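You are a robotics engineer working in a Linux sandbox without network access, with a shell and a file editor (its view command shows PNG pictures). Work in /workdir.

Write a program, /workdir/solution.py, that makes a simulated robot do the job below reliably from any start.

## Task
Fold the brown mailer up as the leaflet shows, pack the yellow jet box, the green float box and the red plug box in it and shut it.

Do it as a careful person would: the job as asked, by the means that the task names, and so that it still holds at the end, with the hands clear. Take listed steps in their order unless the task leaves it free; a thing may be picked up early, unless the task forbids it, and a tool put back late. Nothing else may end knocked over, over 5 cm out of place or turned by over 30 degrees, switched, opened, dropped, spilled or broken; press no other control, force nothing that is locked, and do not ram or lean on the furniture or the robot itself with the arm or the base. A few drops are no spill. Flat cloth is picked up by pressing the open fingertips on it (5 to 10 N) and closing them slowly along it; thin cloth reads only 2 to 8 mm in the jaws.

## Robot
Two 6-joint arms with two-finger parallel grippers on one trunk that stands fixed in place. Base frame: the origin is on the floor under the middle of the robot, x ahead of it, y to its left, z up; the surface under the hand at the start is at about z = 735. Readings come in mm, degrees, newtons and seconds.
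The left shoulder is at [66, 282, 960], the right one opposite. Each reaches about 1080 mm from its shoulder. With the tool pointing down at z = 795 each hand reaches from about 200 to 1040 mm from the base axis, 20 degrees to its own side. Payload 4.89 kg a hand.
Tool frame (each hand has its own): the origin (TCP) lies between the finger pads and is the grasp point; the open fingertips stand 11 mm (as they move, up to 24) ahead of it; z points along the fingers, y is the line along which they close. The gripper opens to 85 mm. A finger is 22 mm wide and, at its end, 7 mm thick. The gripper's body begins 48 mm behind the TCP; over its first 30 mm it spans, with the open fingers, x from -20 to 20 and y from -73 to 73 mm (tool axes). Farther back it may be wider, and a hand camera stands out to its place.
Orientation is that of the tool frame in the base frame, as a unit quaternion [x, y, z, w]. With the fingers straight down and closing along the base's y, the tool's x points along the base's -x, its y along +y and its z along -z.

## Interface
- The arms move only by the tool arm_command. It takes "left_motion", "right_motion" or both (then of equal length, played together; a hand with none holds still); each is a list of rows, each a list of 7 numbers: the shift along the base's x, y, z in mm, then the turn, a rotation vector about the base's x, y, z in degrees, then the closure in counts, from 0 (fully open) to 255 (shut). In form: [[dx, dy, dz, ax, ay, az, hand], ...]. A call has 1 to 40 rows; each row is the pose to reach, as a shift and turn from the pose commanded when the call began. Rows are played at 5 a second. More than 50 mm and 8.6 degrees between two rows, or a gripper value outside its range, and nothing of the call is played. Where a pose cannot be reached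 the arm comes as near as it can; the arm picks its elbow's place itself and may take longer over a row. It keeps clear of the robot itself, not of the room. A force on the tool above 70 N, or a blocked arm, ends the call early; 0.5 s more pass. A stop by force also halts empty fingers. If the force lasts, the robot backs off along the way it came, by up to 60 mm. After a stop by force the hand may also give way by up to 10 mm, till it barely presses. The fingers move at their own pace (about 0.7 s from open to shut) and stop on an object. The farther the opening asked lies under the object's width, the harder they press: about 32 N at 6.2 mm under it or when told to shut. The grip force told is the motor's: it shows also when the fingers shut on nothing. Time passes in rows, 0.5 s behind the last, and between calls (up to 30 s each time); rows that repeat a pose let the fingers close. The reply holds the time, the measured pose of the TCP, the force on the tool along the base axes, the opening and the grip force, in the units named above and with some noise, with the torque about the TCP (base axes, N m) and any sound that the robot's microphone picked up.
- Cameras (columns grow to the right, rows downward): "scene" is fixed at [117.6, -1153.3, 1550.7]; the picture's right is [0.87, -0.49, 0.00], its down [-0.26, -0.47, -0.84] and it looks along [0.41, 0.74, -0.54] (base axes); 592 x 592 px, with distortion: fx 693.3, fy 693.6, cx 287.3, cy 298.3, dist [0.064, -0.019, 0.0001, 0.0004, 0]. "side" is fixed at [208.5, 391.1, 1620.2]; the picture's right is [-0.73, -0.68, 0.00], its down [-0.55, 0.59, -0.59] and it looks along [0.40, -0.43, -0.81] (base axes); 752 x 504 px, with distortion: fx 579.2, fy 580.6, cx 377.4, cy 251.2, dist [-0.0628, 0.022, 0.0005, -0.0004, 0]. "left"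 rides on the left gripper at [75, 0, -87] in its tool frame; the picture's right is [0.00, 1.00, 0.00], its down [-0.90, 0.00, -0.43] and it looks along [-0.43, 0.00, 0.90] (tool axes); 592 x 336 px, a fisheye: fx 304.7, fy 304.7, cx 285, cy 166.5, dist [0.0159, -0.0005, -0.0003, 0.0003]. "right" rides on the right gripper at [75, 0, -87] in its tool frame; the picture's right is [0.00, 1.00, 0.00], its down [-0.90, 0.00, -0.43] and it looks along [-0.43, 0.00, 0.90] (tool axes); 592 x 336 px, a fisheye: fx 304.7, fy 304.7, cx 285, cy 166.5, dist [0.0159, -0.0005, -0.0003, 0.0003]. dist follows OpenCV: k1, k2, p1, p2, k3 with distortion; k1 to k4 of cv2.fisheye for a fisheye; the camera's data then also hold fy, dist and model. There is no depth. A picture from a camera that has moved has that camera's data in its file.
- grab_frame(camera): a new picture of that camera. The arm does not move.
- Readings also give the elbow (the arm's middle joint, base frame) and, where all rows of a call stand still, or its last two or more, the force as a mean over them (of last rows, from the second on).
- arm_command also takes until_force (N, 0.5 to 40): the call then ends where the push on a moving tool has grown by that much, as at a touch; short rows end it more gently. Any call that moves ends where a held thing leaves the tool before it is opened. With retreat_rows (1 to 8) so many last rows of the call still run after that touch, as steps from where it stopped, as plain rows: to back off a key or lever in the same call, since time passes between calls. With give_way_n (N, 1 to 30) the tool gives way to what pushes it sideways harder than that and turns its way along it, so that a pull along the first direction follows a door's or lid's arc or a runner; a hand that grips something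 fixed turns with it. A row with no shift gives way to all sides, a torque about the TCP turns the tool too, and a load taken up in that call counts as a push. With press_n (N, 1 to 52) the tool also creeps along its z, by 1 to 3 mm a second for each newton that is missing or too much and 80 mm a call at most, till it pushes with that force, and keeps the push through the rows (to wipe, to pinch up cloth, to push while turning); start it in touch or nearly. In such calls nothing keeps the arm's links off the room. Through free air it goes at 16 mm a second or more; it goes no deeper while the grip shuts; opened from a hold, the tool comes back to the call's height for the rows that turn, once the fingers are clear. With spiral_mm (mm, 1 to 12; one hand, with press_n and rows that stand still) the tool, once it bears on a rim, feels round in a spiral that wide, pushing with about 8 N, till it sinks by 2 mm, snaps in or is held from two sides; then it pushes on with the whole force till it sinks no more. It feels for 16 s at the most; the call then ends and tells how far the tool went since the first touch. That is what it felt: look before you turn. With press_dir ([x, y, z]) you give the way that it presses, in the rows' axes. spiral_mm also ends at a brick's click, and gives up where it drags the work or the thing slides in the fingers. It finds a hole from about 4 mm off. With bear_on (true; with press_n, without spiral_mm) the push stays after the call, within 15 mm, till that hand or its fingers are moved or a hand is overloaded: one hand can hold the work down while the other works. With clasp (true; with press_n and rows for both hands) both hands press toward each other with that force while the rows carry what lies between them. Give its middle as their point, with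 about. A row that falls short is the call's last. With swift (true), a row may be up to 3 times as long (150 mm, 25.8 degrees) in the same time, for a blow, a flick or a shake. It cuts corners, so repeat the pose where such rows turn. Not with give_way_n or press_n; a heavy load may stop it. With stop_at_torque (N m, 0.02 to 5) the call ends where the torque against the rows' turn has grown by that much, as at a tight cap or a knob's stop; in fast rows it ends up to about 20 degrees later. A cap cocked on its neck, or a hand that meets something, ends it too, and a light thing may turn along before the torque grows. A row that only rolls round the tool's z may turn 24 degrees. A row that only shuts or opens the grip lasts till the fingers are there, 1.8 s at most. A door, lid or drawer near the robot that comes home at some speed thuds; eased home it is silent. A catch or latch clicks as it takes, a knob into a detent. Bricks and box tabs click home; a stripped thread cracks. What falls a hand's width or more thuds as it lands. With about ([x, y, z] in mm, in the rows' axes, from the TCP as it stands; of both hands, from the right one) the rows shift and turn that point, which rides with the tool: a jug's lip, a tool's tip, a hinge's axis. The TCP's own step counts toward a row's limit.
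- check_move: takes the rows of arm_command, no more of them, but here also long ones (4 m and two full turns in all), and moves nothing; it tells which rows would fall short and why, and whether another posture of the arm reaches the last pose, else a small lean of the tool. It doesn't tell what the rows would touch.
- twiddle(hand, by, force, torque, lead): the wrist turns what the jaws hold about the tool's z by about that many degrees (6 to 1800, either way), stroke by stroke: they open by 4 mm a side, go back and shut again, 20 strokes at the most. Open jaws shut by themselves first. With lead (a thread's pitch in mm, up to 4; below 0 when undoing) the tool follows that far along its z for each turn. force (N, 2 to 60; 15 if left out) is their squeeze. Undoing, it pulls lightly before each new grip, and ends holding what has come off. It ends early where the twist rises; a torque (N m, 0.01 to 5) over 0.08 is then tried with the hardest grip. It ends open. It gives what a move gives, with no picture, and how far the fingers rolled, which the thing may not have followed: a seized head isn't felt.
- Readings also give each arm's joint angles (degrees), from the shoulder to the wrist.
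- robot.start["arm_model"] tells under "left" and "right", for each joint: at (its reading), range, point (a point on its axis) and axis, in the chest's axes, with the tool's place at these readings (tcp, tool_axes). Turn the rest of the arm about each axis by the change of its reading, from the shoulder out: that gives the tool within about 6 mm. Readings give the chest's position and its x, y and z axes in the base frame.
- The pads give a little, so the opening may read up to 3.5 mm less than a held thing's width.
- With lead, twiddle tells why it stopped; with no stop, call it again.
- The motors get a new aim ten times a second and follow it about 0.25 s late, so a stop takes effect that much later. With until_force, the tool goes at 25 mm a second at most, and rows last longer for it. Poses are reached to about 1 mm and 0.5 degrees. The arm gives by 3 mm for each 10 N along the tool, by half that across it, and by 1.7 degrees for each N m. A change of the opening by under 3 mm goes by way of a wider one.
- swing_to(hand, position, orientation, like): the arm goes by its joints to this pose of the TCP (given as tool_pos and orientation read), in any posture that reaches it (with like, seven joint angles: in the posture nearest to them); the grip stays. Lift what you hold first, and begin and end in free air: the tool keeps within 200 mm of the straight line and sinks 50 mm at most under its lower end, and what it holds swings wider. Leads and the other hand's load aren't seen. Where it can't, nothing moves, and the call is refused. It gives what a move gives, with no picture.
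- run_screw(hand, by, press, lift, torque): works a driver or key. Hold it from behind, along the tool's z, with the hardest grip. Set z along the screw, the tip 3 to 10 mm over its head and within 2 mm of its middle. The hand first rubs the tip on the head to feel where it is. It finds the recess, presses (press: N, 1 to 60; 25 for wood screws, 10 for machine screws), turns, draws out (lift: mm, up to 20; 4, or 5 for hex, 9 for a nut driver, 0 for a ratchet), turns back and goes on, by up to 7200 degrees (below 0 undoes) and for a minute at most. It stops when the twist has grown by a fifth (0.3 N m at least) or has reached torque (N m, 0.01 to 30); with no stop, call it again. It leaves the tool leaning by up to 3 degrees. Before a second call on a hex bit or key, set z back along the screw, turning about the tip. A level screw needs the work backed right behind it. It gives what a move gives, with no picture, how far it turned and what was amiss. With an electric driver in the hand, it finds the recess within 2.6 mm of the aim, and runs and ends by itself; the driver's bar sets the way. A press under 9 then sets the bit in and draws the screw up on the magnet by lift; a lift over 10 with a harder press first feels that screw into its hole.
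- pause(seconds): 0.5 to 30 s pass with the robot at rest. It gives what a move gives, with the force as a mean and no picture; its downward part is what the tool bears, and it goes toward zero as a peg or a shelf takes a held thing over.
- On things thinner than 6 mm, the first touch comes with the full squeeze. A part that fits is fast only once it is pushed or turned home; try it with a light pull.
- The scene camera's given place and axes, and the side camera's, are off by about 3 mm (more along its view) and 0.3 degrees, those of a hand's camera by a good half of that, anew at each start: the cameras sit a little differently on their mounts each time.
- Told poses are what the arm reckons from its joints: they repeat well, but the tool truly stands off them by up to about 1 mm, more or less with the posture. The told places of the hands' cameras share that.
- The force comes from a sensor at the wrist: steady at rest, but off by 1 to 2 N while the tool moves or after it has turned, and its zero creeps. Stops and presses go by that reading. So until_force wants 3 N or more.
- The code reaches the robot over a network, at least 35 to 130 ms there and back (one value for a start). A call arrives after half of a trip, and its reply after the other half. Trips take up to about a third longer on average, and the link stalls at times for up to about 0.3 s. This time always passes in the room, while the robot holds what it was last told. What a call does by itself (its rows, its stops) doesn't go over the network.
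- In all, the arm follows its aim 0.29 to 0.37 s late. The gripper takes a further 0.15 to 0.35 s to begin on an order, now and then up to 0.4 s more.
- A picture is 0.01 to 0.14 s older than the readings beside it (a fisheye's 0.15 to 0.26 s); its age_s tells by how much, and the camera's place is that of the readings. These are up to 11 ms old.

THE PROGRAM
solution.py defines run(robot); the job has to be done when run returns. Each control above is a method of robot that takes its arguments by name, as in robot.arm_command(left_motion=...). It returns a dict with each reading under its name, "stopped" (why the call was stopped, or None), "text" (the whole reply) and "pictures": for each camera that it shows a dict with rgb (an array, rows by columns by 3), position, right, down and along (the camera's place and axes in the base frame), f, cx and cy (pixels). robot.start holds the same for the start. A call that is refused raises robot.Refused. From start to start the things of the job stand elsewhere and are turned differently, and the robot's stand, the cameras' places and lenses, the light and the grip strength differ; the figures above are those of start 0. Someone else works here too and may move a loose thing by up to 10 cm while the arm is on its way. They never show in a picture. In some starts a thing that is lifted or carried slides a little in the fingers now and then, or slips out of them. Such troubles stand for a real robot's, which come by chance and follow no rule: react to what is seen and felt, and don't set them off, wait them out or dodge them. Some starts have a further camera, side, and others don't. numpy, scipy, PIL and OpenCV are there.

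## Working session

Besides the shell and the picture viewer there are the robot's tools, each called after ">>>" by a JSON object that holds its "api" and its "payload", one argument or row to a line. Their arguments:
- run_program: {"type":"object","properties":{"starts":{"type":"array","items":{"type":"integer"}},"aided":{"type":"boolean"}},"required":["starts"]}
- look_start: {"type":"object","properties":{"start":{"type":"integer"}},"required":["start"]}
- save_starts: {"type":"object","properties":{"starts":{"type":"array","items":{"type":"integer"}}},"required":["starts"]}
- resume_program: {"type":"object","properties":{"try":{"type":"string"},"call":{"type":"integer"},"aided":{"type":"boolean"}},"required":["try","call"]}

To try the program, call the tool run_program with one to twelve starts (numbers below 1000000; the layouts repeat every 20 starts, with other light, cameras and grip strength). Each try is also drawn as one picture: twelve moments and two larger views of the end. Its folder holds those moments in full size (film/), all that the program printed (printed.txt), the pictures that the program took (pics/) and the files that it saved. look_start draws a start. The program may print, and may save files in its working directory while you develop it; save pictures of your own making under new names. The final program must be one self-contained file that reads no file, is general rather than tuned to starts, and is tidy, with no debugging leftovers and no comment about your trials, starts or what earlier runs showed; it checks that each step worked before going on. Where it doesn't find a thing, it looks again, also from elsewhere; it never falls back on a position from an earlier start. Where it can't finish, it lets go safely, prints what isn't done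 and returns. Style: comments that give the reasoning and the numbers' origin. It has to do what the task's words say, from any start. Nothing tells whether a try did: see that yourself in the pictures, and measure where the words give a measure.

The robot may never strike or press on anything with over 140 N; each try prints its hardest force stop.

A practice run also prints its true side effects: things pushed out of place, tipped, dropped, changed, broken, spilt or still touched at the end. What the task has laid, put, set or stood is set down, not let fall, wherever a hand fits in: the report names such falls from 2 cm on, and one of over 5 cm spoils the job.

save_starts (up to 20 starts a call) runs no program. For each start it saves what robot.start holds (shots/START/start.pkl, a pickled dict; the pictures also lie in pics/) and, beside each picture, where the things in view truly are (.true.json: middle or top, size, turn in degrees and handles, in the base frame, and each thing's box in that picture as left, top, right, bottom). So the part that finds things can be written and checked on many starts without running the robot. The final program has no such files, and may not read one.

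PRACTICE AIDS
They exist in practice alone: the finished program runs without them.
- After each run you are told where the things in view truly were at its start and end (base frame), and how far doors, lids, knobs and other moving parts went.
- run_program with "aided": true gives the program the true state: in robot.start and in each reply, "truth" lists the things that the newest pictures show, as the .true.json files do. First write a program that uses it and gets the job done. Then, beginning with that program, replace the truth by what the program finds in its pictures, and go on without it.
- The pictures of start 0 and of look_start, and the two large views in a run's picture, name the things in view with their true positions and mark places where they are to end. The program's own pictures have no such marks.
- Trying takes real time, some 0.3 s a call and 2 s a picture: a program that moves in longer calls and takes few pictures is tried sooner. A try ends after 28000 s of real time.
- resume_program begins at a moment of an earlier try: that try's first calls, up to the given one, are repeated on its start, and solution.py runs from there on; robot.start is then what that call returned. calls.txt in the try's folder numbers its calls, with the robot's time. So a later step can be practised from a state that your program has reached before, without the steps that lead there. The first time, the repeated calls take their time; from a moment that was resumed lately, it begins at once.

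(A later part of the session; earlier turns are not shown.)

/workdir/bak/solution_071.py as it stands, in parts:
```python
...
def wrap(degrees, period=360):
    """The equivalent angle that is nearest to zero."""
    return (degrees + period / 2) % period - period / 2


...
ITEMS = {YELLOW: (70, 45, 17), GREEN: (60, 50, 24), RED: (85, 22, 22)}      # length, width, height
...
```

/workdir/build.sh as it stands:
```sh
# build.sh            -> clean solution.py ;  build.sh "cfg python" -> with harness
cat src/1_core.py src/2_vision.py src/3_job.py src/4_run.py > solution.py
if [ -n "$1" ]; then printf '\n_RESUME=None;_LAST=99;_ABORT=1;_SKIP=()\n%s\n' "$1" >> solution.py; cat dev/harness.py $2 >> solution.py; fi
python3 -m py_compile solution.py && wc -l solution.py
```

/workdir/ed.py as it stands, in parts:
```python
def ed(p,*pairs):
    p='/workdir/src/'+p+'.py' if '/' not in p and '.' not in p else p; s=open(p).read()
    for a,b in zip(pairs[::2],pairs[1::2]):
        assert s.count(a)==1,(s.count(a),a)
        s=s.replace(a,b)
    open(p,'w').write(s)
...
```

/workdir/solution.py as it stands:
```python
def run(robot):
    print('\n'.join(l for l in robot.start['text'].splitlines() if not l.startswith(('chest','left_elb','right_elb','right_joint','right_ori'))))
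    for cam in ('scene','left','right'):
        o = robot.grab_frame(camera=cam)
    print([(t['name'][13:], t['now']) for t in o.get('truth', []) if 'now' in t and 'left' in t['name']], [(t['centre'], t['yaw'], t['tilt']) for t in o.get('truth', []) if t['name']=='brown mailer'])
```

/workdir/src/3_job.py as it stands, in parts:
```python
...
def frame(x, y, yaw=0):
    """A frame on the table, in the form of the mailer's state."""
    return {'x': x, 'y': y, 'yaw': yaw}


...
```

View /workdir/runs/071_start8000/film.png

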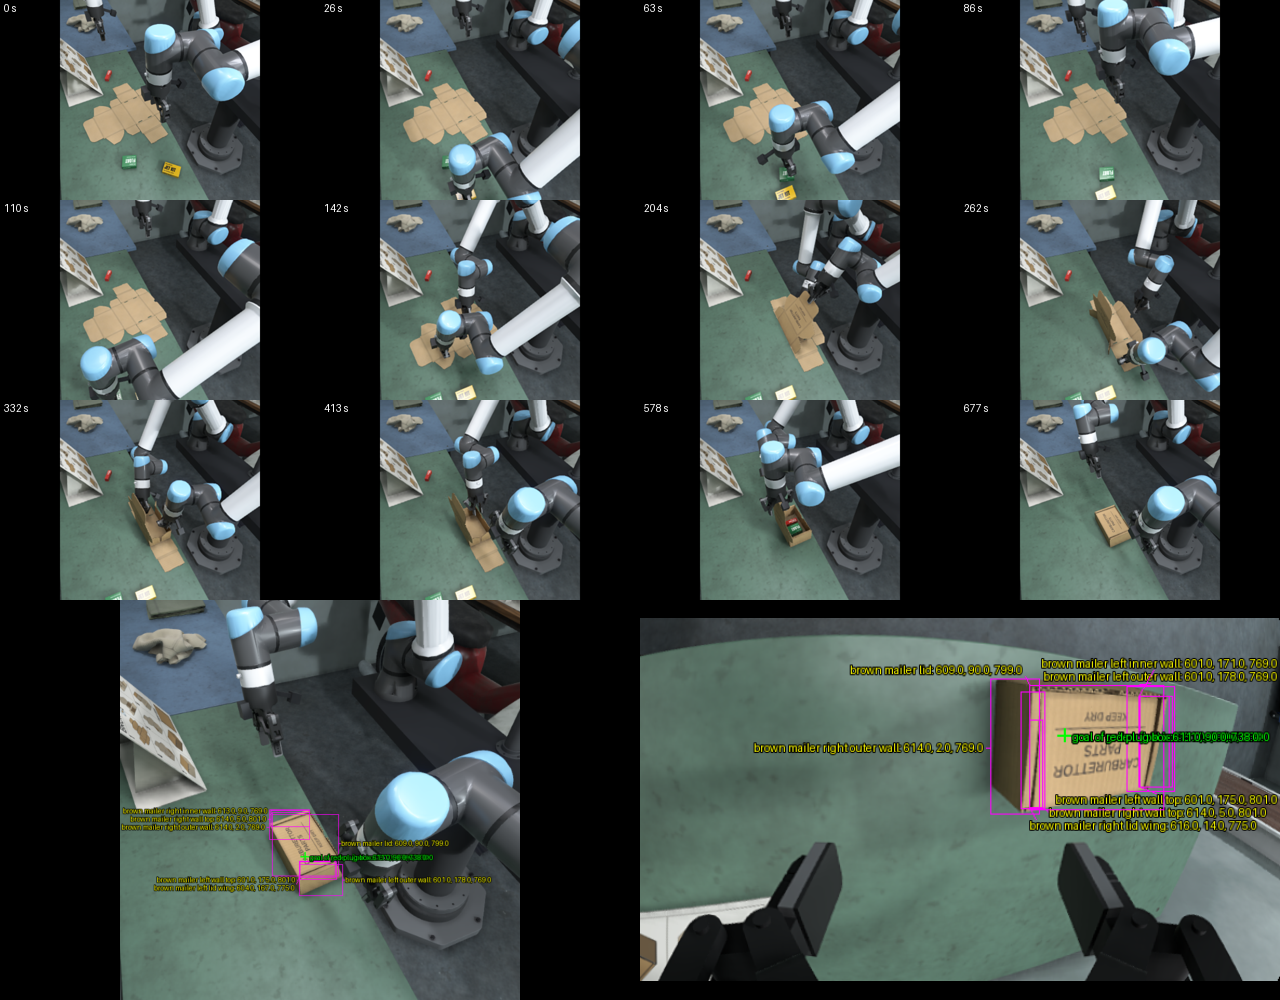

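```bash
cd /workdir && sh build.sh && cmp solution.py bak/solution_071.py && echo restored; grep -n "ITEMS = " -A3 src/*.py; grep -n "def fit_item" -B45 -A50 src/2_vision.py; python3 -c "
import cv2,numpy as np
ims=[cv2.imread(f'runs/071_start8000/pics/{n}_left.png') for n in ('029','034','039')]
cv2.imwrite('v/c.png',np.hstack(ims))"
```

```text
1308 solution.py
restored
src/2_vision.py:5:ITEMS = {YELLOW: (70, 45, 17), GREEN: (60, 50, 24), RED: (85, 22, 22)}      # length, width, height
src/2_vision.py-6-# log(red / blue) over the table's own is about 0.5 on card and 0.1 on grey or white.
src/2_vision.py-7-CARD_WARMTH = 0.28
src/2_vision.py-8-# A plan of everything the arms can reach, in cells of 5 mm: rows run along x, columns along y.
188-    for name in PANELS:
189-        cv2.fillPoly(mask, [np.round(cells[EDGE_PANEL == name]).astype(np.int32)], 1)
190-    return mask > 0
191-
192-
193-def find_blank(views):
194-    """The flat blank's rough pose anywhere on the table: card inside its outline, none round it."""
195-    card, table = plan_votes(views, lambda v: v.card), plan_votes(views, lambda v: v.table)
196-    evidence = ((card - table) / np.maximum(card + table, 1)).astype(np.float32)
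197-    half, found = 64, []        # cells: the blank reaches 286 mm from its origin
198-    for yaw in range(-180, 180, 4):
199-        shape = footprint({'x': PLAN[half, 0, 0], 'y': PLAN[0, half, 1], 'yaw': yaw})
200-        shape = shape[:2 * half + 1, :2 * half + 1]
201-        score = cv2.filter2D(evidence, -1, 2.0 * shape - ndimage.binary_dilation(shape, iterations=5),
202-                             borderType=cv2.BORDER_CONSTANT)
203-        found.append((score.max(), *PLAN[np.unravel_index(score.argmax(), score.shape)][:2], yaw))
204-    return dict(zip(('x', 'y', 'yaw'), max(found)[1:]))
205-
206-
207-def find_table(views, state):
208-    """The table top's and the leaflet's cells in the plan. The leaflet stands where some view
209-    shows white paper and none shows the table."""
210-    bare = ndimage.binary_opening(plan_votes(views, lambda v: v.surely_table) > 0.6, np.ones((3, 3)))
211-    blank = ndimage.binary_dilation(footprint(state), iterations=2)
212-    # Patches of the wall may still pass for table, so the top is the rectangle of well filled rows
213-    # and columns. The leaflet hides up to 0.45 of a row and 0.7 of a column.
214-    top = largest_part(bare | blank)
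215-    widths = top.sum(axis=1)
216-    rows = largest_part(widths > 0.45 * widths.max())
217-    table = np.outer(rows, largest_part(top[rows].mean(axis=0) > 0.2))
218-    if (table & bare).sum() < blank.sum():
219-        raise Setback('the table top was not seen')
220-    # The wall can pass for paper too, so the last 50 mm before the top's edges are left out.
221-    paper = ndimage.binary_closing(plan_votes(views, lambda v: v.white) > 0.6, np.ones((15, 15)))
222-    paper &= ndimage.binary_erosion(table, iterations=10) & ~bare & ~blank
223-    return table, largest_part(ndimage.binary_opening(paper, np.ones((9, 9))))
224-
225-
226-def spot_item(views, name, table):
227-    """Roughly where on the table a small box's colour is thickest, or None."""
228-    height = ITEMS[name][2]
229-    votes = ndimage.gaussian_filter(plan_votes(views, lambda v: v.item[name], 0.7 * height) * table, 4)
230-    return PLAN[np.unravel_index(votes.argmax(), votes.shape)][:2] if votes.max() > 0.15 else None
231-
232-
233:def fit_item(view, state, name, near):
234-    """(x, y, yaw) of a small box on the table within 45 mm of `near`, or None. Its top is a
235-    rectangle of known size, filled by its colour or by glare, with an edge on each side."""
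236-    *size, height = ITEMS[name]
237-    filled = np.maximum(view.item[name], 0.45 * view.white)
238-
239-    def best_at(centre, yaw, span, step):
240-        along, across = (np.arange(-side / 2 - span, side / 2 + span, step) for side in size)
241-        axes, foot = turn(W, yaw), np.array([*centre, TABLE_Z])
242-        points = along[:, None, None] * axes[:, 0] + across[:, None] * axes[:, 1] + foot + height * W
243-        pixels = view.project(points, state).astype(np.float32)
244-        flat = np.log(cv2.remap(view.rgb, pixels, None, cv2.INTER_LINEAR, borderMode=cv2.BORDER_REPLICATE) + 10)
245-        camera = (view.picture['position'] - foot) @ axes
246-        fill = ndimage.uniform_filter(sample(filled, pixels), [int(side / step) for side in size])
247-        score = fill
248-        for axis in (0, 1):
249-            edge = np.minimum(np.linalg.norm(np.gradient(flat, axis=axis), axis=2) / step, 0.3)
250-            edge = ndimage.uniform_filter1d(edge, int(0.85 * size[1 - axis] / step), axis=1 - axis)
251-            for way in (-1, 1):     # on a side that faces the camera, the outline is its foot
252-                out = size[axis] / 2 + max(way * camera[axis] - size[axis] / 2, 0) * height / camera[2]
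253-                score = score * np.sqrt(abs(ndimage.shift(edge, -np.eye(2)[axis] * way * out / step, order=1)))
254-        best = np.unravel_index(score.argmax(), score.shape)
255-        return score[best], fill[best], *points[best][:2], yaw
256-
257-    # A coarse search in steps of 5 degrees and 1.5 mm, then a fine one round its best.
258-    _, _, x, y, yaw = max(best_at(near, yaw, 60, 1.5) for yaw in range(-90, 90, 5))
259-    score, fill, *pose = max(best_at((x, y), yaw + more, 25, 0.6) for more in range(-4, 5))
260-    return np.array(pose) if fill > 0.3 and score > 0.002 else None
261-
```

View /workdir/v/c.png

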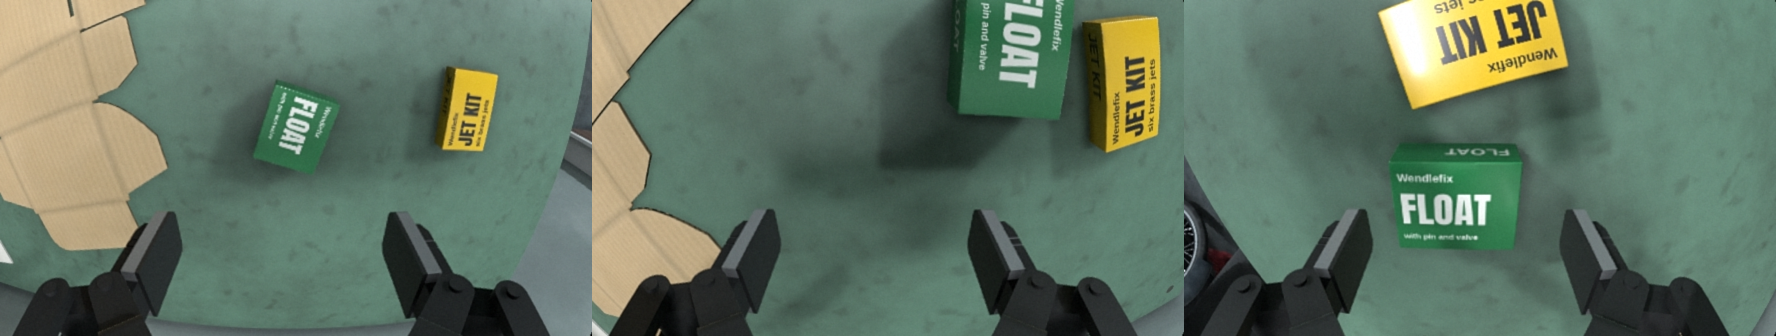

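```bash
cd /workdir && cat ed.py build.sh && python3 - <<'E'
from ed import ed
ed('3_job',"""        item = frame(*found[:2], item['yaw'] + wrap(found[2] - item['yaw'], 180))
""","""        bias = np.clip(item['yaw'], -20, 20)    # the wrist stays on its side, but within 110 degrees of straight
        item = frame(*found[:2], bias + wrap(found[2] - bias, 180))
""",
"""    gap = ITEMS[name][1] + 30
    item = aim_at_item""","""    gap = ITEMS[name][1] + (30, 14)[b.attempt % 2]      # every other attempt allows for a close neighbour
    item = aim_at_item""")
E
sh build.sh; awk 'length>118' solution.py; diff solution.py bak/solution_071.py; sed -n 340,720p src/3_job.py
```

```text
def ed(p,*pairs):
    p='/workdir/src/'+p+'.py' if '/' not in p and '.' not in p else p; s=open(p).read()
    for a,b in zip(pairs[::2],pairs[1::2]):
        assert s.count(a)==1,(s.count(a),a)
        s=s.replace(a,b)
    open(p,'w').write(s)
def func(p,name,new):
    """replace top-level def `name` (up to the next top-level statement)"""
    import re
    p='/workdir/src/'+p+'.py'; s=open(p).read()
    m=re.search(r'^(def|class) '+name+r'\b.*?(?=\n\n\n\S|\Z)',s,re.S|re.M); assert m,name
    open(p,'w').write((s[:m.start()]+new.strip('\n')+(s[m.end():] or '\n')) if new else s[:m.start()]+s[m.end()+3:])
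# build.sh            -> clean solution.py ;  build.sh "cfg python" -> with harness
cat src/1_core.py src/2_vision.py src/3_job.py src/4_run.py > solution.py
if [ -n "$1" ]; then printf '\n_RESUME=None;_LAST=99;_ABORT=1;_SKIP=()\n%s\n' "$1" >> solution.py; cat dev/harness.py $2 >> solution.py; fi
python3 -m py_compile solution.py && wc -l solution.py
1309 solution.py
661,662c661
<         bias = np.clip(item['yaw'], -20, 20)    # the wrist stays on its side, but within 110 degrees of straight
<         item = frame(*found[:2], bias + wrap(found[2] - bias, 180))
---
>         item = frame(*found[:2], item['yaw'] + wrap(found[2] - item['yaw'], 180))
684c683
<     gap = ITEMS[name][1] + (30, 14)[b.attempt % 2]      # every other attempt allows for a close neighbour
---
>     gap = ITEMS[name][1] + 30
        b.move({hand: b.lifted(hand, by, gap)})


def hold_ridge(b, hand):
    """Two spread fingertips press a finished side wall down with about 20 N."""
    s, b.holder = SIGN[hand], hand
    b.move({hand: [b.pose([-6, s * 84, w], tool(s * 22, 0, -s * 90), 55, (-11, 0, tip_ahead(55)), pace)
                   for w, pace in ((115, None), (RIM + 10, 20), (RIM - 7, 4))]})


def lift_spread(b, hand):
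    """Spread fingertips leave while opening; else they would drag the card along."""
    b.move({hand: b.lifted(hand, 50, b.arms.aim[hand].gap + 12)}, pace=25)


def over_lid(b, hand):
    """A path from home round the wing to above the upright lid, the open jaws across it."""
    s = SIGN[hand]
    return [b.pose([u, s * v, w], tool(0, 0, -s * yaw), OPEN)
            for u, v, w, yaw in ((-10, 170, 240, 45), (40, 110, 255, 90), (64, 0, 250, 90))]


# ---------------------------------------------------------------- folding
# A crease keeps about 0.6 of what it was bent beyond 10 degrees, a little more if it is held
# there. So what has to stand square by itself is bent to about 160 degrees.

def on_wall(end, angle, radius, v, behind=HALF):
    """A point behind the back (end = 1) or front (-1) wall raised by an angle."""
    return np.array([end * (BASE_U + radius * cos(angle) + behind * sin(angle)), v,
                     HALF + radius * sin(angle) - behind * cos(angle)])


def raise_back_wall(b):
    """No finger fits under flat card, but a pad pushed 4 mm against the tuck's edge lifts it by
    friction. The tuck is then pinched and draws lid and back wall up behind it, taut."""
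    if b.state.get('back', 0) > 50:
        return
    if b.attempt:
        lay_ready(b)
    hand, hinge = b.near_hand(), BASE_U + WALL + LID
    s, b.holder = SIGN[hand], OTHER[hand]

    def finger(u, w, fwd=0, gap=76):        # the far one; leaning back lifts the near one off the card
        return b.pose([u, 0, w], tool(0, fwd, -s * 90), gap, pad(gap, s))

    def edge(angle, radius, fwd=-4.5, under=0):     # that finger at the edge of the tuck, raised by an angle
        return finger(hinge + radius * cos(angle) + 1.4 * sin(angle),
                      HALF + radius * sin(angle) - 1.4 * cos(angle) - under, fwd)

    def held(angle, radius):                # the tuck pinched 33 mm from its crease, the wall at an angle
        tuck = np.interp(angle, [90, 140], [90, 125])
        return b.pose(on_wall(1, angle, radius, 0, 0) + 33 * np.array([cos(tuck), 0, sin(tuck)]),
                      tool(0, tuck - 90, -s * 90))

    pushed = TUCK - 4.3 - b.attempt / 3
    b.move({hand: [finger(290, 60, -4.5), finger(288, 8, -4.5), edge(0, 65)],
            b.holder: landing(b, [-24, -s * 35], tool(-s * 25, 42))})
    # The tip has to brush the table, or it rides up on the card; the arm may stand 1 mm high.
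    b.move({hand: [edge(0, radius, under=1.3 + b.attempt / 3) for radius in (64, pushed)]}, pace=3)
    b.move({hand: [edge(a, pushed - a / 60) for a in range(5, 51, 5)]}, dwell=1)
    # Let down again, it stays about 20 degrees up, and the finger gets under it.
    b.move({hand: [edge(a, r) for a, r in ((42, 56), (34, 56), (26, 56), (20, 58), (18, 66))]})
    b.move({hand: [finger(286, 6), finger(277, 6)]
            + [edge(a, 56, 0, np.interp(a, [20, 90], [15, 24])) for a in range(30, 91, 10)]})
    # The jaws close in steps toward the far finger, which keeps the tuck upright.
    b.move({hand: [finger(hinge + HALF, 34.5, gap=gap) for gap in range(62, 13, -12)] + [held(0, WALL + LID)]})
    b.pinch_card(hand, 'the tuck')
    # With 2 mm of slack the blank is not dragged. Bent to 135 degrees, the wall stays at about 70.
    b.move({hand: [held(a, WALL + LID - min(a / 45, 2)) for a in np.arange(7.5, 136, 7.5)]}, dwell=20)
    b.move({hand: [held(a, WALL + LID - 1) for a in range(127, 76, -7)]})
    b.move({hand: b.lifted(hand, 0, 50)}, dwell=2)
    b.move({each: b.lifted(each, 45) for each in HANDS})
    b.look({'back': 70, 'tuck': 10})
    b.require('back', 50, 110)


def front_push(b, angle, radius=None):
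    """The shut fingers' far edge behind the front wall. Beyond 132 degrees the wall pushes back
    hard, so the aim goes deeper by what the arm gives."""
    s = -SIGN[b.holder]
    point = on_wall(-1, angle, radius or np.interp(angle, [-10, 60], [60, 54]),
                    s * np.interp(angle, [90, 120], [25, 0]))
    return b.pose(point - 0.35 * max(angle - 132, 0) * W,
                  tool(s * np.interp(angle, [20, 100], [0, 8]), np.interp(angle, [60, 130], [25, 10])),
                  at=(-11, 0, SHUT_TIP[2]))


def back_push(b, angle, radius=54):
    """The shut fingers behind the back wall, reaching in from the left under the lid's wing."""
    axes = tool(np.interp(angle, [92, 120], [48, 12]), np.interp(angle, [65, 95, 115, 146], [-38, -30, -24, 0]))
    behind = HALF + tip_reach(axes, np.array([sin(angle), 0, -cos(angle)]))
    point = on_wall(1, angle, radius, np.interp(angle, [90, 122], [66, 0]), behind)
    return b.pose(point - 0.35 * max(angle - 132, 0) * W, axes)


def raise_front_wall(b):
    """The front wall overhangs the table, so a finger lifts it from below. It goes only to upright
    for now, since the other hand holds the base, and springs back to about 45 degrees."""
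    b.holder = b.near_hand()
    hand, s = OTHER[b.holder], -SIGN[b.holder]
    b.move({hand: [b.pose([-145, s * 50, 100], tool(0, 25)), b.pose([-138, s * 25, -17], tool(0, 25)),
                   front_push(b, -14, 62)],
            b.holder: landing(b, [10, -s * 35], tool(-s * 35))})
    b.move({hand: [front_push(b, a) for a in range(0, 91, 10)]}, dwell=3)
    b.move({hand: [front_push(b, a) for a in range(80, 29, -10)] + [front_push(b, 30, 80)]})
    b.move({each: b.lifted(each, 55) for each in HANDS})
    b.look({'front': 45})
    b.require('front', 30, 110)


def square_wall(b, wall):
    """Bends the back or front wall far enough over that it springs back to upright."""
    if wall == 'back':
        push, first, b.holder = back_push, 62, RIGHT
        way_in = [b.pose([20, 190, 100], tool(30)), b.pose([125, 175, 70], tool(48, -30)), back_push(b, 45, 65)]
        way_out = [b.pose([125, 90, 55], tool(48, -30)), b.pose([120, 175, 65], tool(40, -20))]
    else:
        push, first, b.holder = front_push, 26, b.near_hand()
        way_out = [b.pose([-120, -SIGN[b.holder] * 45, 100], tool(0, 18))]
        way_in = way_out + [front_push(b, 25, 75)]
    hand, most = OTHER[b.holder], 160 + min(2 * b.attempt, 5)
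    b.move({hand: way_in, b.holder: hold_side_flap(b)})
    b.move({hand: [push(b, a) for a in range(first, 135, 6)]}, pace=20)
    b.move({hand: [push(b, a) for a in np.linspace(138, most, 16)]}, dwell=15)
    b.move({hand: [push(b, a) for a in range(most - 5, 69, -9)]}, pace=20)
    b.move({hand: way_out})
    lift_spread(b, b.holder)
    # Bent so far, the wall presses its ears on the side flaps, and they stay bent back.
    b.look({wall: 91, f'left {wall} ear': -35, f'right {wall} ear': -35})
    b.require(wall, 86 - 3 * b.attempt, 105)


def fold_ears(b, hand):
    """Sweeps one side's two ears in to 160 degrees. The shut fingers go low behind each and 38 mm
    out along its 50, where they bend the ear's crease rather than the wall's."""
    s = SIGN[hand]

    def behind(end, angle, radius=38, w=14, clear=0):
        along = np.array([-end * sin(angle), s * cos(angle), 0])
        normal = np.array([end * cos(angle), s * sin(angle), 0])
        if end > 0:     # leaning out under the wing, and not back toward the leaflet
            axes = tool(s * np.interp(angle, [-50, 0, 60, 130], [42, 52, 52, 30]),
                        np.interp(angle, [-50, 20, 110], [-12, 0, 16]))
        else:
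            axes = tool(s * np.interp(angle, [-50, 30], [5, 32]), np.interp(angle, [-20, 60, 140], [18, 8, 0]))
        return b.pose([end * BASE_U, s * EAR_V, w] + radius * along
                      + (HALF + tip_reach(axes, normal) + clear) * normal, axes)

    hold_front_wall(b, OTHER[hand])
    for end in (1, -1):
        axes = turn(W, -b.state['yaw']) @ behind(end, -50).axes
        b.move({hand: [b.pose([end * 105, s * 160, 75], axes), b.pose([end * 112, s * 105, 18], axes),
                       behind(end, -50, 40, clear=2)]})
        b.move({hand: [behind(end, a) for a in range(-32, 161, 16)]}, dwell=10)
        b.move({hand: [behind(end, a) for a in (140, 120, 100)]
                + [behind(end, 85, clear=3), behind(end, 80, w=30, clear=25),
                   b.pose([end * 20, s * 170, 60], tool(s * 35))]})
    free_front_wall(b, OTHER[hand])
    b.look({f'{hand} back ear': 90, f'{hand} front ear': 90, 'back': 85})       # the sweep eases that wall out
    for ear in ('back ear', 'front ear'):
        b.require(f'{hand} {ear}', 55, 135)


def roll_side_wall(b, hand):
    """Lifts the side flap by its edge like the tuck, raises it against the ears, rolls its inner
    half over them between the jaws, and presses the tabs home with the palm."""
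    s = SIGN[hand]

    def nail(v, w, lean=0, gap=0):      # the back of the inner finger's tip
        return b.pose([3, s * v, w], tool(s * lean), gap, (0, -s * (gap / 2 + 7), tip_ahead(gap)))

    def edge(angle, radius, under=0):   # that tip at the inner wall's edge, 66 mm from the wall's top
        return nail(RIDGE_V + radius * cos(angle) + 2.2 * sin(angle),
                    HALF + radius * sin(angle) - 2.2 * cos(angle) - under)

    def astride(w, lean, gap):          # the outer finger's pad keeps the outer wall upright
        return b.pose([3, s * 90.2, w], tool(s * lean), gap, pad(gap, s))

    def palm(w, gap, v=89.5, lean=0, fwd=34):       # tilted so that the palm meets the wall's top
        return b.pose([15, s * v, w], turn(U, -s * lean) @ tool(0, fwd), gap, pad(gap, s))

    if hand in b.locked:
        return
    pushed, clicks = 61.5 - b.attempt / 2, b.arms.clicks
    hold_front_wall(b, OTHER[hand])
    b.move({hand: [nail(232, 40), nail(229, 6)]})
    # Here too the tip lands gently and brushes the table, or it would ride up on the card.
    b.move({hand: [edge(0, radius, under=1.5 + b.attempt / 3) for radius in (72, pushed)]}, pace=3)
    # Pushed by 5 mm, lifted and let down, the edge stays high enough for the finger to get under.
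    b.move({hand: [edge(a, pushed) for a in range(6, 61, 6)]}, dwell=1)
    b.move({hand: [edge(a, 63) for a in (52, 44, 36, 28)] + [edge(22, 66), edge(20, 76)]})
    # From below, the finger follows the flap's arc up and over the rim while the jaws open round it.
    b.move({hand: [nail(*row) for row in (
        (228, 12, 30), (214, 11, 40), (202, 22, 42), (192, 40, 45), (180, 57, 48), (165, 73, 50, 15),
        (147, 86, 52, 30))]})
    b.move({hand: [nail(129, 95, 54, 45), nail(110, 100, 55, 60), nail(92, 101, 55, 62)]})
    # Astride the wall, the hand rights itself, and so the inner finger turns the inner wall down.
    b.move({hand: astride(42, 55, 62)}, pace=12)
    b.move({hand: [astride(50, 30, 52), astride(52, 10, 42)]}, swing=6)
    b.move({hand: [astride(42, 3, 38), astride(36, 0, 32)]}, pace=5, swing=4)
    # The jaws go down wide and shut on the way up; else they would jam the tabs on the floor.
    b.move({hand: [palm(38, 36, 91.5), palm(22, 36, 93, -3)]}, pace=8)
    for gaps in ((32, 28, 24), (20, 16, 12.5)):
        b.move({hand: [palm(26.5 - gap / 8, gap, 88.5 + gap / 8, 1.5 - gap / 8) for gap in np.repeat(gaps, 2)]})
    # The double wall is nearly 10 mm thick. A hard squeeze (3 mm) brings the tabs over their slots;
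    # only a light one (8.5 mm) lets them be pushed down.
    for w in (-3, -6, -9):      # about 38 to 52 N
        b.move({hand: [palm(25, 8.5), palm(19, 8.5)]}, pace=4)
        b.move({hand: b.lifted(hand, 0, 3)}, dwell=4)
        b.move({hand: [palm(19, 8.5)] * 3 + [palm(w, 8.5)]}, pace=4, dwell=6)
        b.move({hand: palm(11, 8.5)}, pace=6)
        if b.arms.clicks > clicks:
            b.locked.add(hand)
            break
        b.move({hand: [palm(11, 12.5)] * 3 + [palm(25, 12.5)]}, pace=4)
    b.move({hand: b.lifted(hand, 0, 24)}, dwell=2)
    if hand in b.locked:        # they click 1 mm short of home; a push on the inner edge seats them
        b.move({hand: [palm(w, 30, 108, -10) for w in (18, 0, 0, 0, 0, 0, 22)]}, pace=4)
    b.move({hand: [palm(40, 24, 97), palm(100, 24, 97, fwd=10)]})
    free_front_wall(b, OTHER[hand])
    b.look({f'{hand} {part}': 90 for part in ('outer', 'top', 'inner')})
    if hand not in b.locked:
        raise Setback('its tabs did not click')
    b.require(f'{hand} outer', 80, 100)


def slot(b, name):
    """Side by side the three boxes would leave the fingers no room. So the yellow one goes on the side
    it comes from, the green one on top of it and the red one on the other side. Each lies as far out
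    as the gripper's knuckles allow, which leaves a finger's room between them, and the walls free for
    the wings and the tuck."""
    s = SIGN[hand_for(b, YELLOW)] if name == YELLOW else np.copysign(1, b.packed[YELLOW])
    v = s * {YELLOW: 18, GREEN: 27, RED: -31}[name]
    stacked = name == GREEN and abs(b.packed[YELLOW] - v) < 40
    return 3, v, CARD + stacked * ITEMS[YELLOW][2]


def carry_in(b, hand, name):
    """The box travels low and round the lid's wing. It is high only briefly, over the wall, so
    that it has not far to fall if it slips."""
    s, (u, v), place = SIGN[hand], b.beside_mailer(name), slot(b, name)
    round_wing = u, s * max(abs(v), 225)
    b.move({hand: b.pose([*round_wing, 185], tool(), OPEN)})
    item = pick(b, hand, name)
    over_wall = [carrying(b, name, point) for point in (
        (0, s * 215, 35), (-5, s * 190, RIM + 15), (-5, place[1], RIM + 15), (*place[:2], RIM + 10))]
    b.move({hand: [carrying(b, name, [0, 0, 35], item), carrying(b, name, [*round_wing, 35]), *over_wall,
                   carrying(b, name, [*place[:2], 48], pace=15)]}, pace=30, laden=True)
    if not set_down(b, hand, name, place):
        b.move({hand: over_wall[::-1]}, pace=30, laden=True)
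        raise Setback(f'the {name} does not go down into the mailer')
    b.packed[name] = place[1]
    b.move({hand: b.pose([-30, place[1], 115], tool(), b.arms.aim[hand].gap)})


def spot_from_above(b, hand, name):
    """Brings the camera over a small box, where the height it lies at no longer shifts its v."""
    s = SIGN[hand]
    b.move({OTHER[hand]: b.pose([-10, -s * 260, 185], tool(-s * 25), OPEN)})
    for _ in range(4):
        b.spot(name, b.views_from({hand: b.pose([-10, b.beside_mailer(name)[1], 135], tool(), OPEN)}))
    return b.beside_mailer(name)


def push_clear(b, hand, u):
    """Pushes a box that has fallen onto or beside a side wall out to where the jaws have room. The
    other hand meanwhile slides the mailer 40 mm away, so that the fingers get down behind the box."""
    s, other = SIGN[hand], OTHER[hand]
    b.move({hand: b.home(hand)})
    hold_front_wall(b, other)
    pressing, light = b.lifted(other, 0), b.lifted(other, 4)
    b.move({other: [light, light._replace(place=light.place - turn(W, b.state['yaw']) @ V * s * 40)]}, pace=10)
    above, *sweep = (b.pose([min(u, -10), s * v, w], tool(0, 0, -s * 90), 30)       # the knuckles clear the lid
                     for v, w in ((5, 115), (5, RIM + 6), (75, RIM + 6), (75, 6), (170, 6), (160, 6)))
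    b.move({hand: above})
    b.move({hand: sweep}, pace=5, until_force=10)
    b.move({hand: b.lifted(hand, 90)})
    b.move({other: [light, pressing]}, pace=10)
    free_front_wall(b, other)


def draw_inward(b, hand):
    """A fingertip on a box that has slipped in beside a side wall draws it out of the wing's way,
    pressing with about 5 N. One that stands on edge is drawn by its height, so that it lies down."""
    s = SIGN[hand]
    above, below = (b.pose([-8, s * 61, w], tool(0, 0, -s * 90)) for w in (100, 0))     # clear of wall and lid
    b.move({hand: above})
    b.move({hand: below}, pace=5, until_force=4)
    hold_ridge(b, OTHER[hand])
    pressing = b.lifted(hand, -2)
    inward = turn(W, b.state['yaw']) @ V * -s * np.clip(pressing.place[2] - below.place[2], 35, 60)
    b.move({hand: [pressing, pressing._replace(place=pressing.place + inward)]}, pace=4, until_force=20)
    b.move({hand: b.lifted(hand, 90)}, pace=25)
    lift_spread(b, OTHER[hand])


def pack(b, name):
    """Goes on until the box is seen to lie in the mailer."""
    for tries in range(7):
        if not b.spot(name, b.views):
            seen = b.spot(name, scan_table(b))
            b.let_go()
            b.look({})
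            if not seen:
                raise Setback(f'the {name} was not found')
        hand, (u, v) = hand_for(b, name), b.beside_mailer(name)
        if name in b.packed and abs(u) < BASE_U and abs(v) < BASE_V:
            return
        if abs(u) < 100 and abs(v) < 220:       # the blank lay here, so the box has slipped or been moved
            u, v = spot_from_above(b, hand, name)
        if abs(u) > 75 or abs(v) > 168:         # the open gripper has room beside the wall
            carry_in(b, hand, name)
        elif abs(v) > 72:
            push_clear(b, hand, u)
        elif abs(v) + ITEMS[name][1] / 2 > WING_V - 12 and tries < 3:       # v is known to about 10 mm
            draw_inward(b, hand)
        else:                                   # it has slipped into the mailer and may stay so
            b.packed[name] = v
            b.look({})
            return
        b.look({})
    raise Setback(f'the {name} is still not in the mailer')


def fold_wing(b, hand):
    """Sweeps a wing in while the other hand pinches the lid, which would else fold instead."""
    s, other = SIGN[hand], OTHER[hand]

    def behind(angle, radius=42, clear=0, w=122):       # halfway up the lid, where the wing is widest
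        along, normal = np.array([-sin(angle), s * cos(angle), 0]), np.array([cos(angle), s * sin(angle), 0])
        axes = tool(s * np.interp(angle, [0, 90, 150], [50, 45, 25]), np.interp(angle, [0, 60, 150], [0, 5, 38]))
        return b.pose([61, s * WING_V, w] + radius * along + (HALF + tip_reach(axes, normal) + clear) * normal, axes)

    b.holder, way_in, most = other, over_lid(b, other), 162 + min(3 * b.attempt, 6)
    b.move({other: way_in + [b.pose([64, 0, 164], tool(0, 0, s * 90), OPEN, pace=25)]})
    b.pinch_card(other, 'the lid')
    b.move({hand: [behind(0, 100, 18, 140), behind(0, 42, 18)]})
    b.move({hand: [behind(a) for a in (15, 30, 45)]}, pace=15)
    b.move({hand: [behind(a) for a in (*range(60, 136, 15), 145, most - 5, most)]}, dwell=15)
    b.move({hand: [behind(a) for a in (145, 130, 115, 100)] + [behind(85, clear=3), behind(80, clear=35, w=130)]})
    b.move({other: b.lifted(other, 0, 60)})
    b.move({other: way_in[::-1], hand: b.home(hand)})
    b.look({f'{hand} wing': 90})
    b.require(f'{hand} wing', 80, 115)


LID_HINGE = np.array([59, 0, 66.3])     # the ears let the back wall lean out by about 5 degrees


def lid_open(b):
    """The lid's angle above level."""
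    return 180 - b.state['back'] - b.state['lid']


def on_tuck(lid, fold, radius):
    """A point of the tuck, with the lid `lid` degrees open and the tuck folded by `fold`."""
    return (LID_HINGE + LID * np.array([-cos(lid), 0, sin(lid)])
            + radius * np.array([-cos(lid - fold), 0, sin(lid - fold)]))


def fold_tuck(b):
    """Twists the pinched tuck over, the lid leaning back to spare the wrist. It is left short of
    square on purpose: its spring against the front wall is what keeps the lid shut."""
    hand = b.near_hand()
    s = SIGN[hand]

    def held(lid, fold, gap=0, radius=33):
        return b.pose(on_tuck(lid, fold, radius), tool(0, 90 - lid + fold, -s * 90), gap)

    hold_ridge(b, OTHER[hand])
    b.move({hand: over_lid(b, hand) + [held(lid_open(b), b.state['tuck'], OPEN)._replace(pace=25)]})
    b.pinch_card(hand, 'the tuck')
    # The rows are (lid, fold). Bent to 122 degrees, the tuck stays at about 67.
    b.move({hand: [held(*row) for row in np.linspace((97, 16), (142, 122), 11)]}, dwell=12)
    b.move({hand: [held(*row) for row in np.linspace((135, 112), (105, 72), 5)]})
    b.move({hand: held(105, 72, 40)})
    b.move({hand: [held(105, 72, 40, 100), b.pose([-10, s * 170, 225], tool(s * 10, 20, -s * 30), 40)]})
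    lift_spread(b, OTHER[hand])
    b.look({'lid': -18, 'tuck': 67})
    b.require('tuck', 50, 100)
```

```bash
cd /workdir && sed -n '720,$p' src/3_job.py; cat src/4_run.py
```

```text
def shut_lid(b):
    """The open jaws straddle lid and tuck like a V, which holds the tuck curled in past the front
    wall while the lid swings down. Then one finger presses the lid flat."""
    hand, start, tuck = b.near_hand(), lid_open(b), b.state['tuck']
    s = SIGN[hand]

    def astride(down, fold, gap=38, above=0):       # the near finger on the tuck; down runs from 0 to 90
        lid = np.interp(down, [0, 76, 90], [start, 36, 22])     # at 36 degrees the tuck nears the rim
        fwd = np.clip(57 - lid, above / 2.5 - 18, 22)
        # The jaws, the lid and the tuck form a triangle, which tells where the near finger bears.
        to_lid, to_tuck = max(90 - lid - fwd, 0), 90 - fold + lid + fwd
        radius = 32 if to_tuck > 60 else min(32, gap * cos(to_lid) / sin(to_lid + to_tuck) - 2)
        point = on_tuck(lid, fold, radius) + (HALF + above) * np.array([sin(lid - fold), 0, cos(lid - fold)])
        return b.pose(point, tool(0, fwd, -s * 90), gap, pad(gap, -s))

    def press(lid, fwd=0, gap=80):      # the far finger on the lid, the near one outside the front wall
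        return b.pose(LID_HINGE + [-66 * cos(lid), 0, 66 * sin(lid) + HALF], tool(0, fwd, -s * 90), gap, pad(gap, s))

    hold_ridge(b, OTHER[hand])
    b.move({hand: over_lid(b, hand)[:2]})
    if start > 36:      # curled to 114 degrees, the tuck's edge passes well inside the front wall
        b.move({hand: [astride(0, tuck, 56, above) for above in (50, 25)]})
        b.move({hand: [astride(0, tuck, 56, 4)]
                + [astride(*row) for row in np.linspace((0, tuck, 56), (6, 104, 56), 4)[1:]]}, pace=8)
        b.move({hand: [astride(*row) for row in (
            (12, 108, 50), (15, 108, 50), (18, 110, 44), (21, 110, 44), (24, 112), (27, 112))]})
        b.move({hand: [astride(down, 114) for down in (*range(34, 77, 7), 82, 86, 90)]}, pace=10)
        b.move({hand: [press(21, 18, 48), press(20, 14, 58), press(19, 9, 69), press(18, 5)]}, dwell=3)
    else:               # the tuck is in already
        b.move({hand: [press(60), press(40), press(25)]})
    b.move({hand: [press(lid) for lid in (15, 10, 5, 0, -4)]}, dwell=10)
    b.move({hand: b.lifted(hand, 60)}, pace=10)
    lift_spread(b, OTHER[hand])
    b.look({'lid': 90, 'tuck': 90})
    if lid_open(b) < 20:        # from above, the side walls hide a lid that stands a little ajar
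        b.look({}, {each: b.pose([0, way * 210, 70], tool(way * 55), 40) for each, way in SIGN.items()})
        b.move({each: b.home(each) for each in HANDS})
    if lid_open(b) > 5:
        raise Setback(f'it stands {lid_open(b):.0f} degrees open')
    b.require('tuck', 78, 125)      # outside the front wall it would stand off at about 67


STEPS = [
    ('lay the blank ready', lay_ready),
    ('raise the back wall', raise_back_wall),
    ('raise the front wall', raise_front_wall),
    *((f'square the {wall} wall', partial(square_wall, wall=wall)) for wall in ('back', 'front')),
    *((f'fold the {hand} ears in', partial(fold_ears, hand=hand)) for hand in (LEFT, RIGHT)),
    *((f'lock the {hand} side wall', partial(roll_side_wall, hand=hand)) for hand in (RIGHT, LEFT)),
    *((f'pack the {name}', partial(pack, name=name)) for name in ITEMS),
    *((f'fold the {hand} wing', partial(fold_wing, hand=hand)) for hand in (RIGHT, LEFT)),
    ('fold the tuck', fold_tuck),
    ('shut the lid', shut_lid)]


def run(robot):
    """Takes the steps in order. After a setback the hands let go, look again and repeat the step."""
    b = Bench(robot)
    for index, (name, step) in enumerate(STEPS):
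        for b.attempt in range(6):
            try:
                if b.attempt:
                    b.let_go()
                if b.attempt and index:
                    b.look({crease: b.state.get(crease, 0) for crease in CREASES})
                step(b)
                break
            except Setback as setback:
                print(f'Could not {name}: {setback}')
        else:
            with suppress(Setback):
                b.let_go()
            print('Not done:', ', '.join(name for name, _ in STEPS[index:]))
            return
    print('The mailer is folded, packed and shut.')
```

```bash
cd /workdir && cat dev/harness.py; sh build.sh "_LAST=0"
```

```text
# ---------------- dev harness
import sys as _sys, pickle as _pk, time as _tm
_F=open('log.txt','w'); _N={'call':0,'pic':0,'look':0}; _T={}; _OLD={}; _B=[]; _T0=_tm.time(); _LOOKS=[]
def _say(*a): print(*a,file=_F,flush=True)
def _short(n):
    w=n.split(); return {'front':'F','back':'B','lid':'Lid','tuck':'T'}[n] if len(w)==1 else w[0][0].upper()+''.join(x[0] for x in w[1:])
def _truth(o):
    for t in o.get('truth',[]):
        n=t['name']
        if 'now' in t: _T[n[13:].replace('wall top','top').replace(' wall','').replace('lid wing','wing').replace(' flap','')]=t['now']
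        elif n=='brown mailer': _T.update(x=t['centre'][0],y=t['centre'][1],yaw=wrap(t['yaw']+90),tilt=t['tilt'])
        elif n in ITEMS: _T[n]=(*t['centre'],t['yaw'],t['tilt'])
    ch={k:v for k,v in _T.items() if (v!=_OLD.get(k) if k in ITEMS else abs(v-_OLD.get(k,0))>(1.5 if k in PANELS else .8))}; _OLD.update(ch)
    return ' '.join(f'{k[:3]}={[round(x) for x in v]}'.replace(' ','') if k in ITEMS else f'{_short(k) if k in PANELS else k}={v:.0f}' for k,v in ch.items())
def _where():
    f=_sys._getframe(2)
    while f.f_code.co_name in('_send','move','pinch','view','views_from','<listcomp>','arm_command','grab_frame'): f=f.f_back
    return f'{f.f_code.co_name[:12]}+{f.f_lineno-f.f_code.co_firstlineno}'
class _Rob:
    def __init__(s,r): s.r=r; s.Refused=r.Refused; s.start=r.start
    def arm_command(s,**k):
        _N['call']+=1; o=s.r.arm_command(**k); b=_B[0]; t=f"{_N['call']} {_where()} t={o['t']:.0f}"; st=b.state or frame(0,0); A=turn(W,st['yaw'])
        for h in HANDS:
            if h+'_motion' not in k and not o['stopped']: continue
            p=np.array(o[h+'_tool_pos']); z=Rotation.from_quat(o[h+'_orientation']).as_matrix()[:,2]; aim=b.arms.aim[h].place+k.get(h+'_motion',[[0,0,0]])[-1][:3]
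            t+=f" |{h[0]}{np.round((p+24*z-to_base(st,[0,0,0]))@A).astype(int).tolist()} e{np.round((p-aim)@A,1).tolist()} F{np.round(np.array(o[h+'_wrist_force'])@A).astype(int).tolist()} o{o[h+'_opening']}".replace(', ',',')
        if o['stopped']: t+=' STOP:'+str(o['stopped'])[:70]
        for ln in o['text'].split('\n'):
            if not ln.startswith(('t:','left_','right_','chest','stopped','stops so far','left joints allow','right joints allow')): t+=' TXT:'+ln[:150]
        _say(t,_truth(o)); return o
    def grab_frame(s,camera):
        _N['call']+=1; o=s.r.grab_frame(camera=camera); o['pictures'][camera]['n']=_N['pic']; t=_truth(o)
        if t: _say(_N['call'],'pic',_N['pic'],t)
        _N['pic']+=1; return o
    def __getattr__(s,n):
        def f(**k): _N['call']+=1; o=getattr(s.r,n)(**k); _say(_N['call'],n,_truth(o)); return o
        return f
def _rec(kind,views,**k):
    _LOOKS.append(dict(kind=kind,pics=[v.picture.get('n') for v in views],truth=dict(_T),colours=_B[0].colours,**k)); _pk.dump(_LOOKS,open('looks.pkl','wb'))
def _report(views,st):
    e=' '.join(f"{k}{wrap(st[k]-_T[k]):+.1f}" if k in _T else f'{k}={st[k]:.1f}' for k in('x','y','yaw'))
    e+=' '+' '.join(f"{_short(k)}={st[k]:.0f}"+(f"/{_T[k]:.0f}" if k in _T else '') for k in PANELS if k in st and abs(st[k]-_T.get(k,0))>(4 if _T else 8))
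    _say('LOOK',[v.picture.get('n') for v in views],e,f'misfit={misfit(views,st):.3f}')
_fm=fit_mailer
def fit_mailer(views,state,expected,*a,**k):
    st=_fm(views,state,expected,*a,**k); _rec('look',views,state=dict(state),expected=expected,result=st); _report(views,st); return st
_fo=fit_outline
def fit_outline(views,state,doubt,*a,**k):
    st=_fo(views,state,doubt,*a,**k); who=_sys._getframe(1).f_code.co_name
    if who in('survey','lay_ready','calibrate','locate_blank'):
        _rec(who,views,state=dict(state),doubt=doubt,result=st); _report(views,st)
        if who=='calibrate': _say('MOUNT',[[round(st[h,k],2) for k in range(6)] for h in HANDS])
    return st
_fi=fit_item
def fit_item(view,state,name,near,*a,**k):
    r=_fi(view,state,name,near,*a,**k); _rec('item',[view],state=dict(state),name=name,near=near,result=r); t=_T.get(name)
    _say('ITEM',view.picture.get('n'),name[:3],r if r is None or t is None else np.round([r[0]-t[0],r[1]-t[1],wrap(r[2]-t[3],180)],1)); return r
_init=Bench.__init__
def _binit(b,robot):
    _B.append(b)
    if _RESUME: robot.start={**robot.start,'pictures':{}}
    _init(b,robot)
    if _RESUME:
        d=_pk.load(open(f'/workdir/runs/{_RESUME[0]}/step{_RESUME[1]}.pkl','rb')); _N['call']=d.pop('call')
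        b.arms.aim.update({h:Pose(*p) for h,p in d.pop('aim').items()}); _T.update(d.pop('truth')); d['views']=[View(c,p,d['colours'][c]) for c,p in d['views']]; b.__dict__.update(d); b.packed=b.packed or {}
Bench.__init__=_binit
def _wrap(i,name,step):
    def f(b):
        if _RESUME and i<_RESUME[1] or i in _SKIP: return
        if i>_LAST: raise SystemExit(0)
        _say(f"STEP {i} {name} try {b.attempt} call {_N['call']} real {_tm.time()-_T0:.0f}")
        if not b.attempt:
            d={k:v for k,v in b.__dict__.items() if k not in('robot','arms','move','attempt')}
            _pk.dump(dict(d,views=[(v.camera,v.picture) for v in b.views],call=_N['call'],aim={h:tuple(p) for h,p in b.arms.aim.items()},truth=dict(_T)),open(f'step{i}.pkl','wb'))
        try: step(b)
        except Setback as e:
            _say('SETBACK',name,e); _N['sb']=_N.get('sb',0)+1
            if _N['sb']>=_ABORT: print('ABORT',name,e); b.robot.grab_frame(camera='scene'); raise SystemExit(0)
            raise
    return name,f
STEPS=[_wrap(i,*x) for i,x in enumerate(STEPS)]
_run=run
def run(robot): _truth(robot.start); _run(_Rob(robot))
1396 solution.py
```

>>> {"api": "run_program", "payload": {
  "starts": [8000]
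}}

```text
start 8000: the program ran to its end; ended at 124 s after 75 calls; force stops 0; side effects: none; picture: runs/073_start8000/film.png
truly, at the start (base frame, mm): brown mailer middle [636.0, -62.0, 736.0], turned -79.0 degrees; yellow jet box middle [610.0, 318.0, 743.0], turned 139.0 degrees; brown mailer inside top [640.0, -62.0, 738.0], turned -79.0 degrees; green float box middle [765.0, 219.0, 747.0], turned -18.0 degrees; red plug box middle [721.0, -391.0, 746.0], turned 62.0 degrees; mailer leaflet middle [903.0, -438.0, 868.0], turned -84.0 degrees; brown mailer left inner wall middle [601.0, 127.0, 736.0], turned to 0.0 degrees (shut 90.0, open 0.0); brown mailer left wall top middle [607.0, 92.0, 736.0], turned to 0.0 degrees (shut 90.0, open 0.0); brown mailer right inner wall middle [671.0, -251.0, 736.0], turned to 0.0 degrees (shut 90.0, open 0.0); brown mailer left outer wall middle [614.0, 57.0, 736.0], turned to -0.0 degrees (shut 90.0, open 0.0); brown mailer left back ear middle [700.0, 60.0, 736.0], turned to 0.0 degrees (shut 90.0, open 0.0); brown mailer right wall top middle [664.0, -217.0, 736.0], turned to 0.0 degrees (shut 90.0, open 0.0); brown mailer left front ear middle [532.0, 29.0, 736.0], turned to -0.0 degrees (shut 90.0, open 0.0); brown mailer left lid wing middle [786.0, 68.0, 736.0], turned to 0.0 degrees (shut 90.0, open 0.0); brown mailer right outer wall middle [658.0, -181.0, 736.0], turned to -0.0 degrees (shut 90.0, open 0.0); brown mailer right back ear middle [739.0, -154.0, 736.0], turned to 0.0 degrees (shut 90.0, open 0.0)
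truly, at the end (base frame, mm): brown mailer middle [601.0, 87.0, 737.0], turned -88.0 degrees; yellow jet box middle [745.0, 369.0, 743.0], turned 179.0 degrees; brown mailer inside top [605.0, 87.0, 738.0], turned -88.0 degrees; green float box middle [870.0, 340.0, 747.0], turned 0.0 degrees; red plug box middle [721.0, -391.0, 746.0], turned 62.0 degrees; brown mailer left inner wall middle [596.0, 279.0, 737.0], turned to 0.0 degrees (shut 90.0, open 0.0); brown mailer right inner wall middle [607.0, -105.0, 737.0], turned to -0.0 degrees (shut 90.0, open 0.0); brown mailer left wall top middle [597.0, 244.0, 737.0], turned to 0.0 degrees (shut 90.0, open 0.0); brown mailer right wall top middle [606.0, -70.0, 737.0], turned to -0.0 degrees (shut 90.0, open 0.0); brown mailer left outer wall middle [598.0, 208.0, 737.0], turned to 0.1 degrees (shut 90.0, open 0.0); brown mailer right outer wall middle [605.0, -34.0, 737.0], turned to 0.0 degrees (shut 90.0, open 0.0); brown mailer left front ear middle [513.0, 193.0, 737.0], turned to 0.0 degrees (shut 90.0, open 0.0); brown mailer right front ear middle [520.0, -24.0, 737.0], turned to 0.0 degrees (shut 90.0, open 0.0); brown mailer left back ear middle [683.0, 199.0, 737.0], turned to 0.1 degrees (shut 90.0, open 0.0); brown mailer right back ear middle [690.0, -19.0, 737.0], turned to 0.4 degrees (shut 90.0, open 0.0); brown mailer left lid wing middle [770.0, 193.0, 737.0], turned to 0.1 degrees (shut 90.0, open 0.0)
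truly, parts that move: brown mailer left inner wall turns from 90 (shut) to 0 (open) degrees: 0 at the start, 0 to 0 on the way, 0 at the end; brown mailer left wall top turns from 90 (shut) to 0 (open) degrees: 0 at the start, 0 to 0 on the way, 0 at the end; brown mailer right inner wall turns from 90 (shut) to 0 (open) degrees: 0 at the start, 0 to 0 on the way, -0 at the end; brown mailer left outer wall turns from 90 (shut) to 0 (open) degrees: -0 at the start, -0 to 0.1 on the way, 0.1 at the end; brown mailer left back ear turns from 90 (shut) to 0 (open) degrees: 0 at the start, 0 to 0.1 on the way, 0.1 at the end; brown mailer right wall top turns from 90 (shut) to 0 (open) degrees: 0 at the start, 0 to 0 on the way, -0 at the end; brown mailer left front ear turns from 90 (shut) to 0 (open) degrees: -0 at the start, -0 to -0 on the way, 0 at the end; brown mailer left lid wing turns from 90 (shut) to 0 (open) degrees: 0 at the start, 0 to 0.1 on the way, 0.1 at the end
```

```bash
cd /workdir && grep -n "SETBACK\|ITEM\|out of reach" runs/073_start8000/log.txt | cut -c1-200; sh build.sh "_LAST=11;_ABORT=3" && sed -i 's/+ (30, 14)\[b.attempt % 2\]/+ (14, 14)[b.attempt % 2]/' solution.py && grep -n "(14, 14)" solution.py
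```

```text
8:ITEM 4 yel [609.73625713 318.13267477 -41.        ]
12:ITEM 5 yel [608.7980516  238.77292308 -38.        ]
16:ITEM 6 yel [608.18749688 240.23680041 -38.        ]
26:ITEM 7 gre [764.56528993 218.67555887 -17.        ]
30:ITEM 8 gre [764.96364976 217.92635299 -17.        ]
1396 solution.py
684:    gap = ITEMS[name][1] + (14, 14)[b.attempt % 2]      # every other attempt allows for a close neighbour
```

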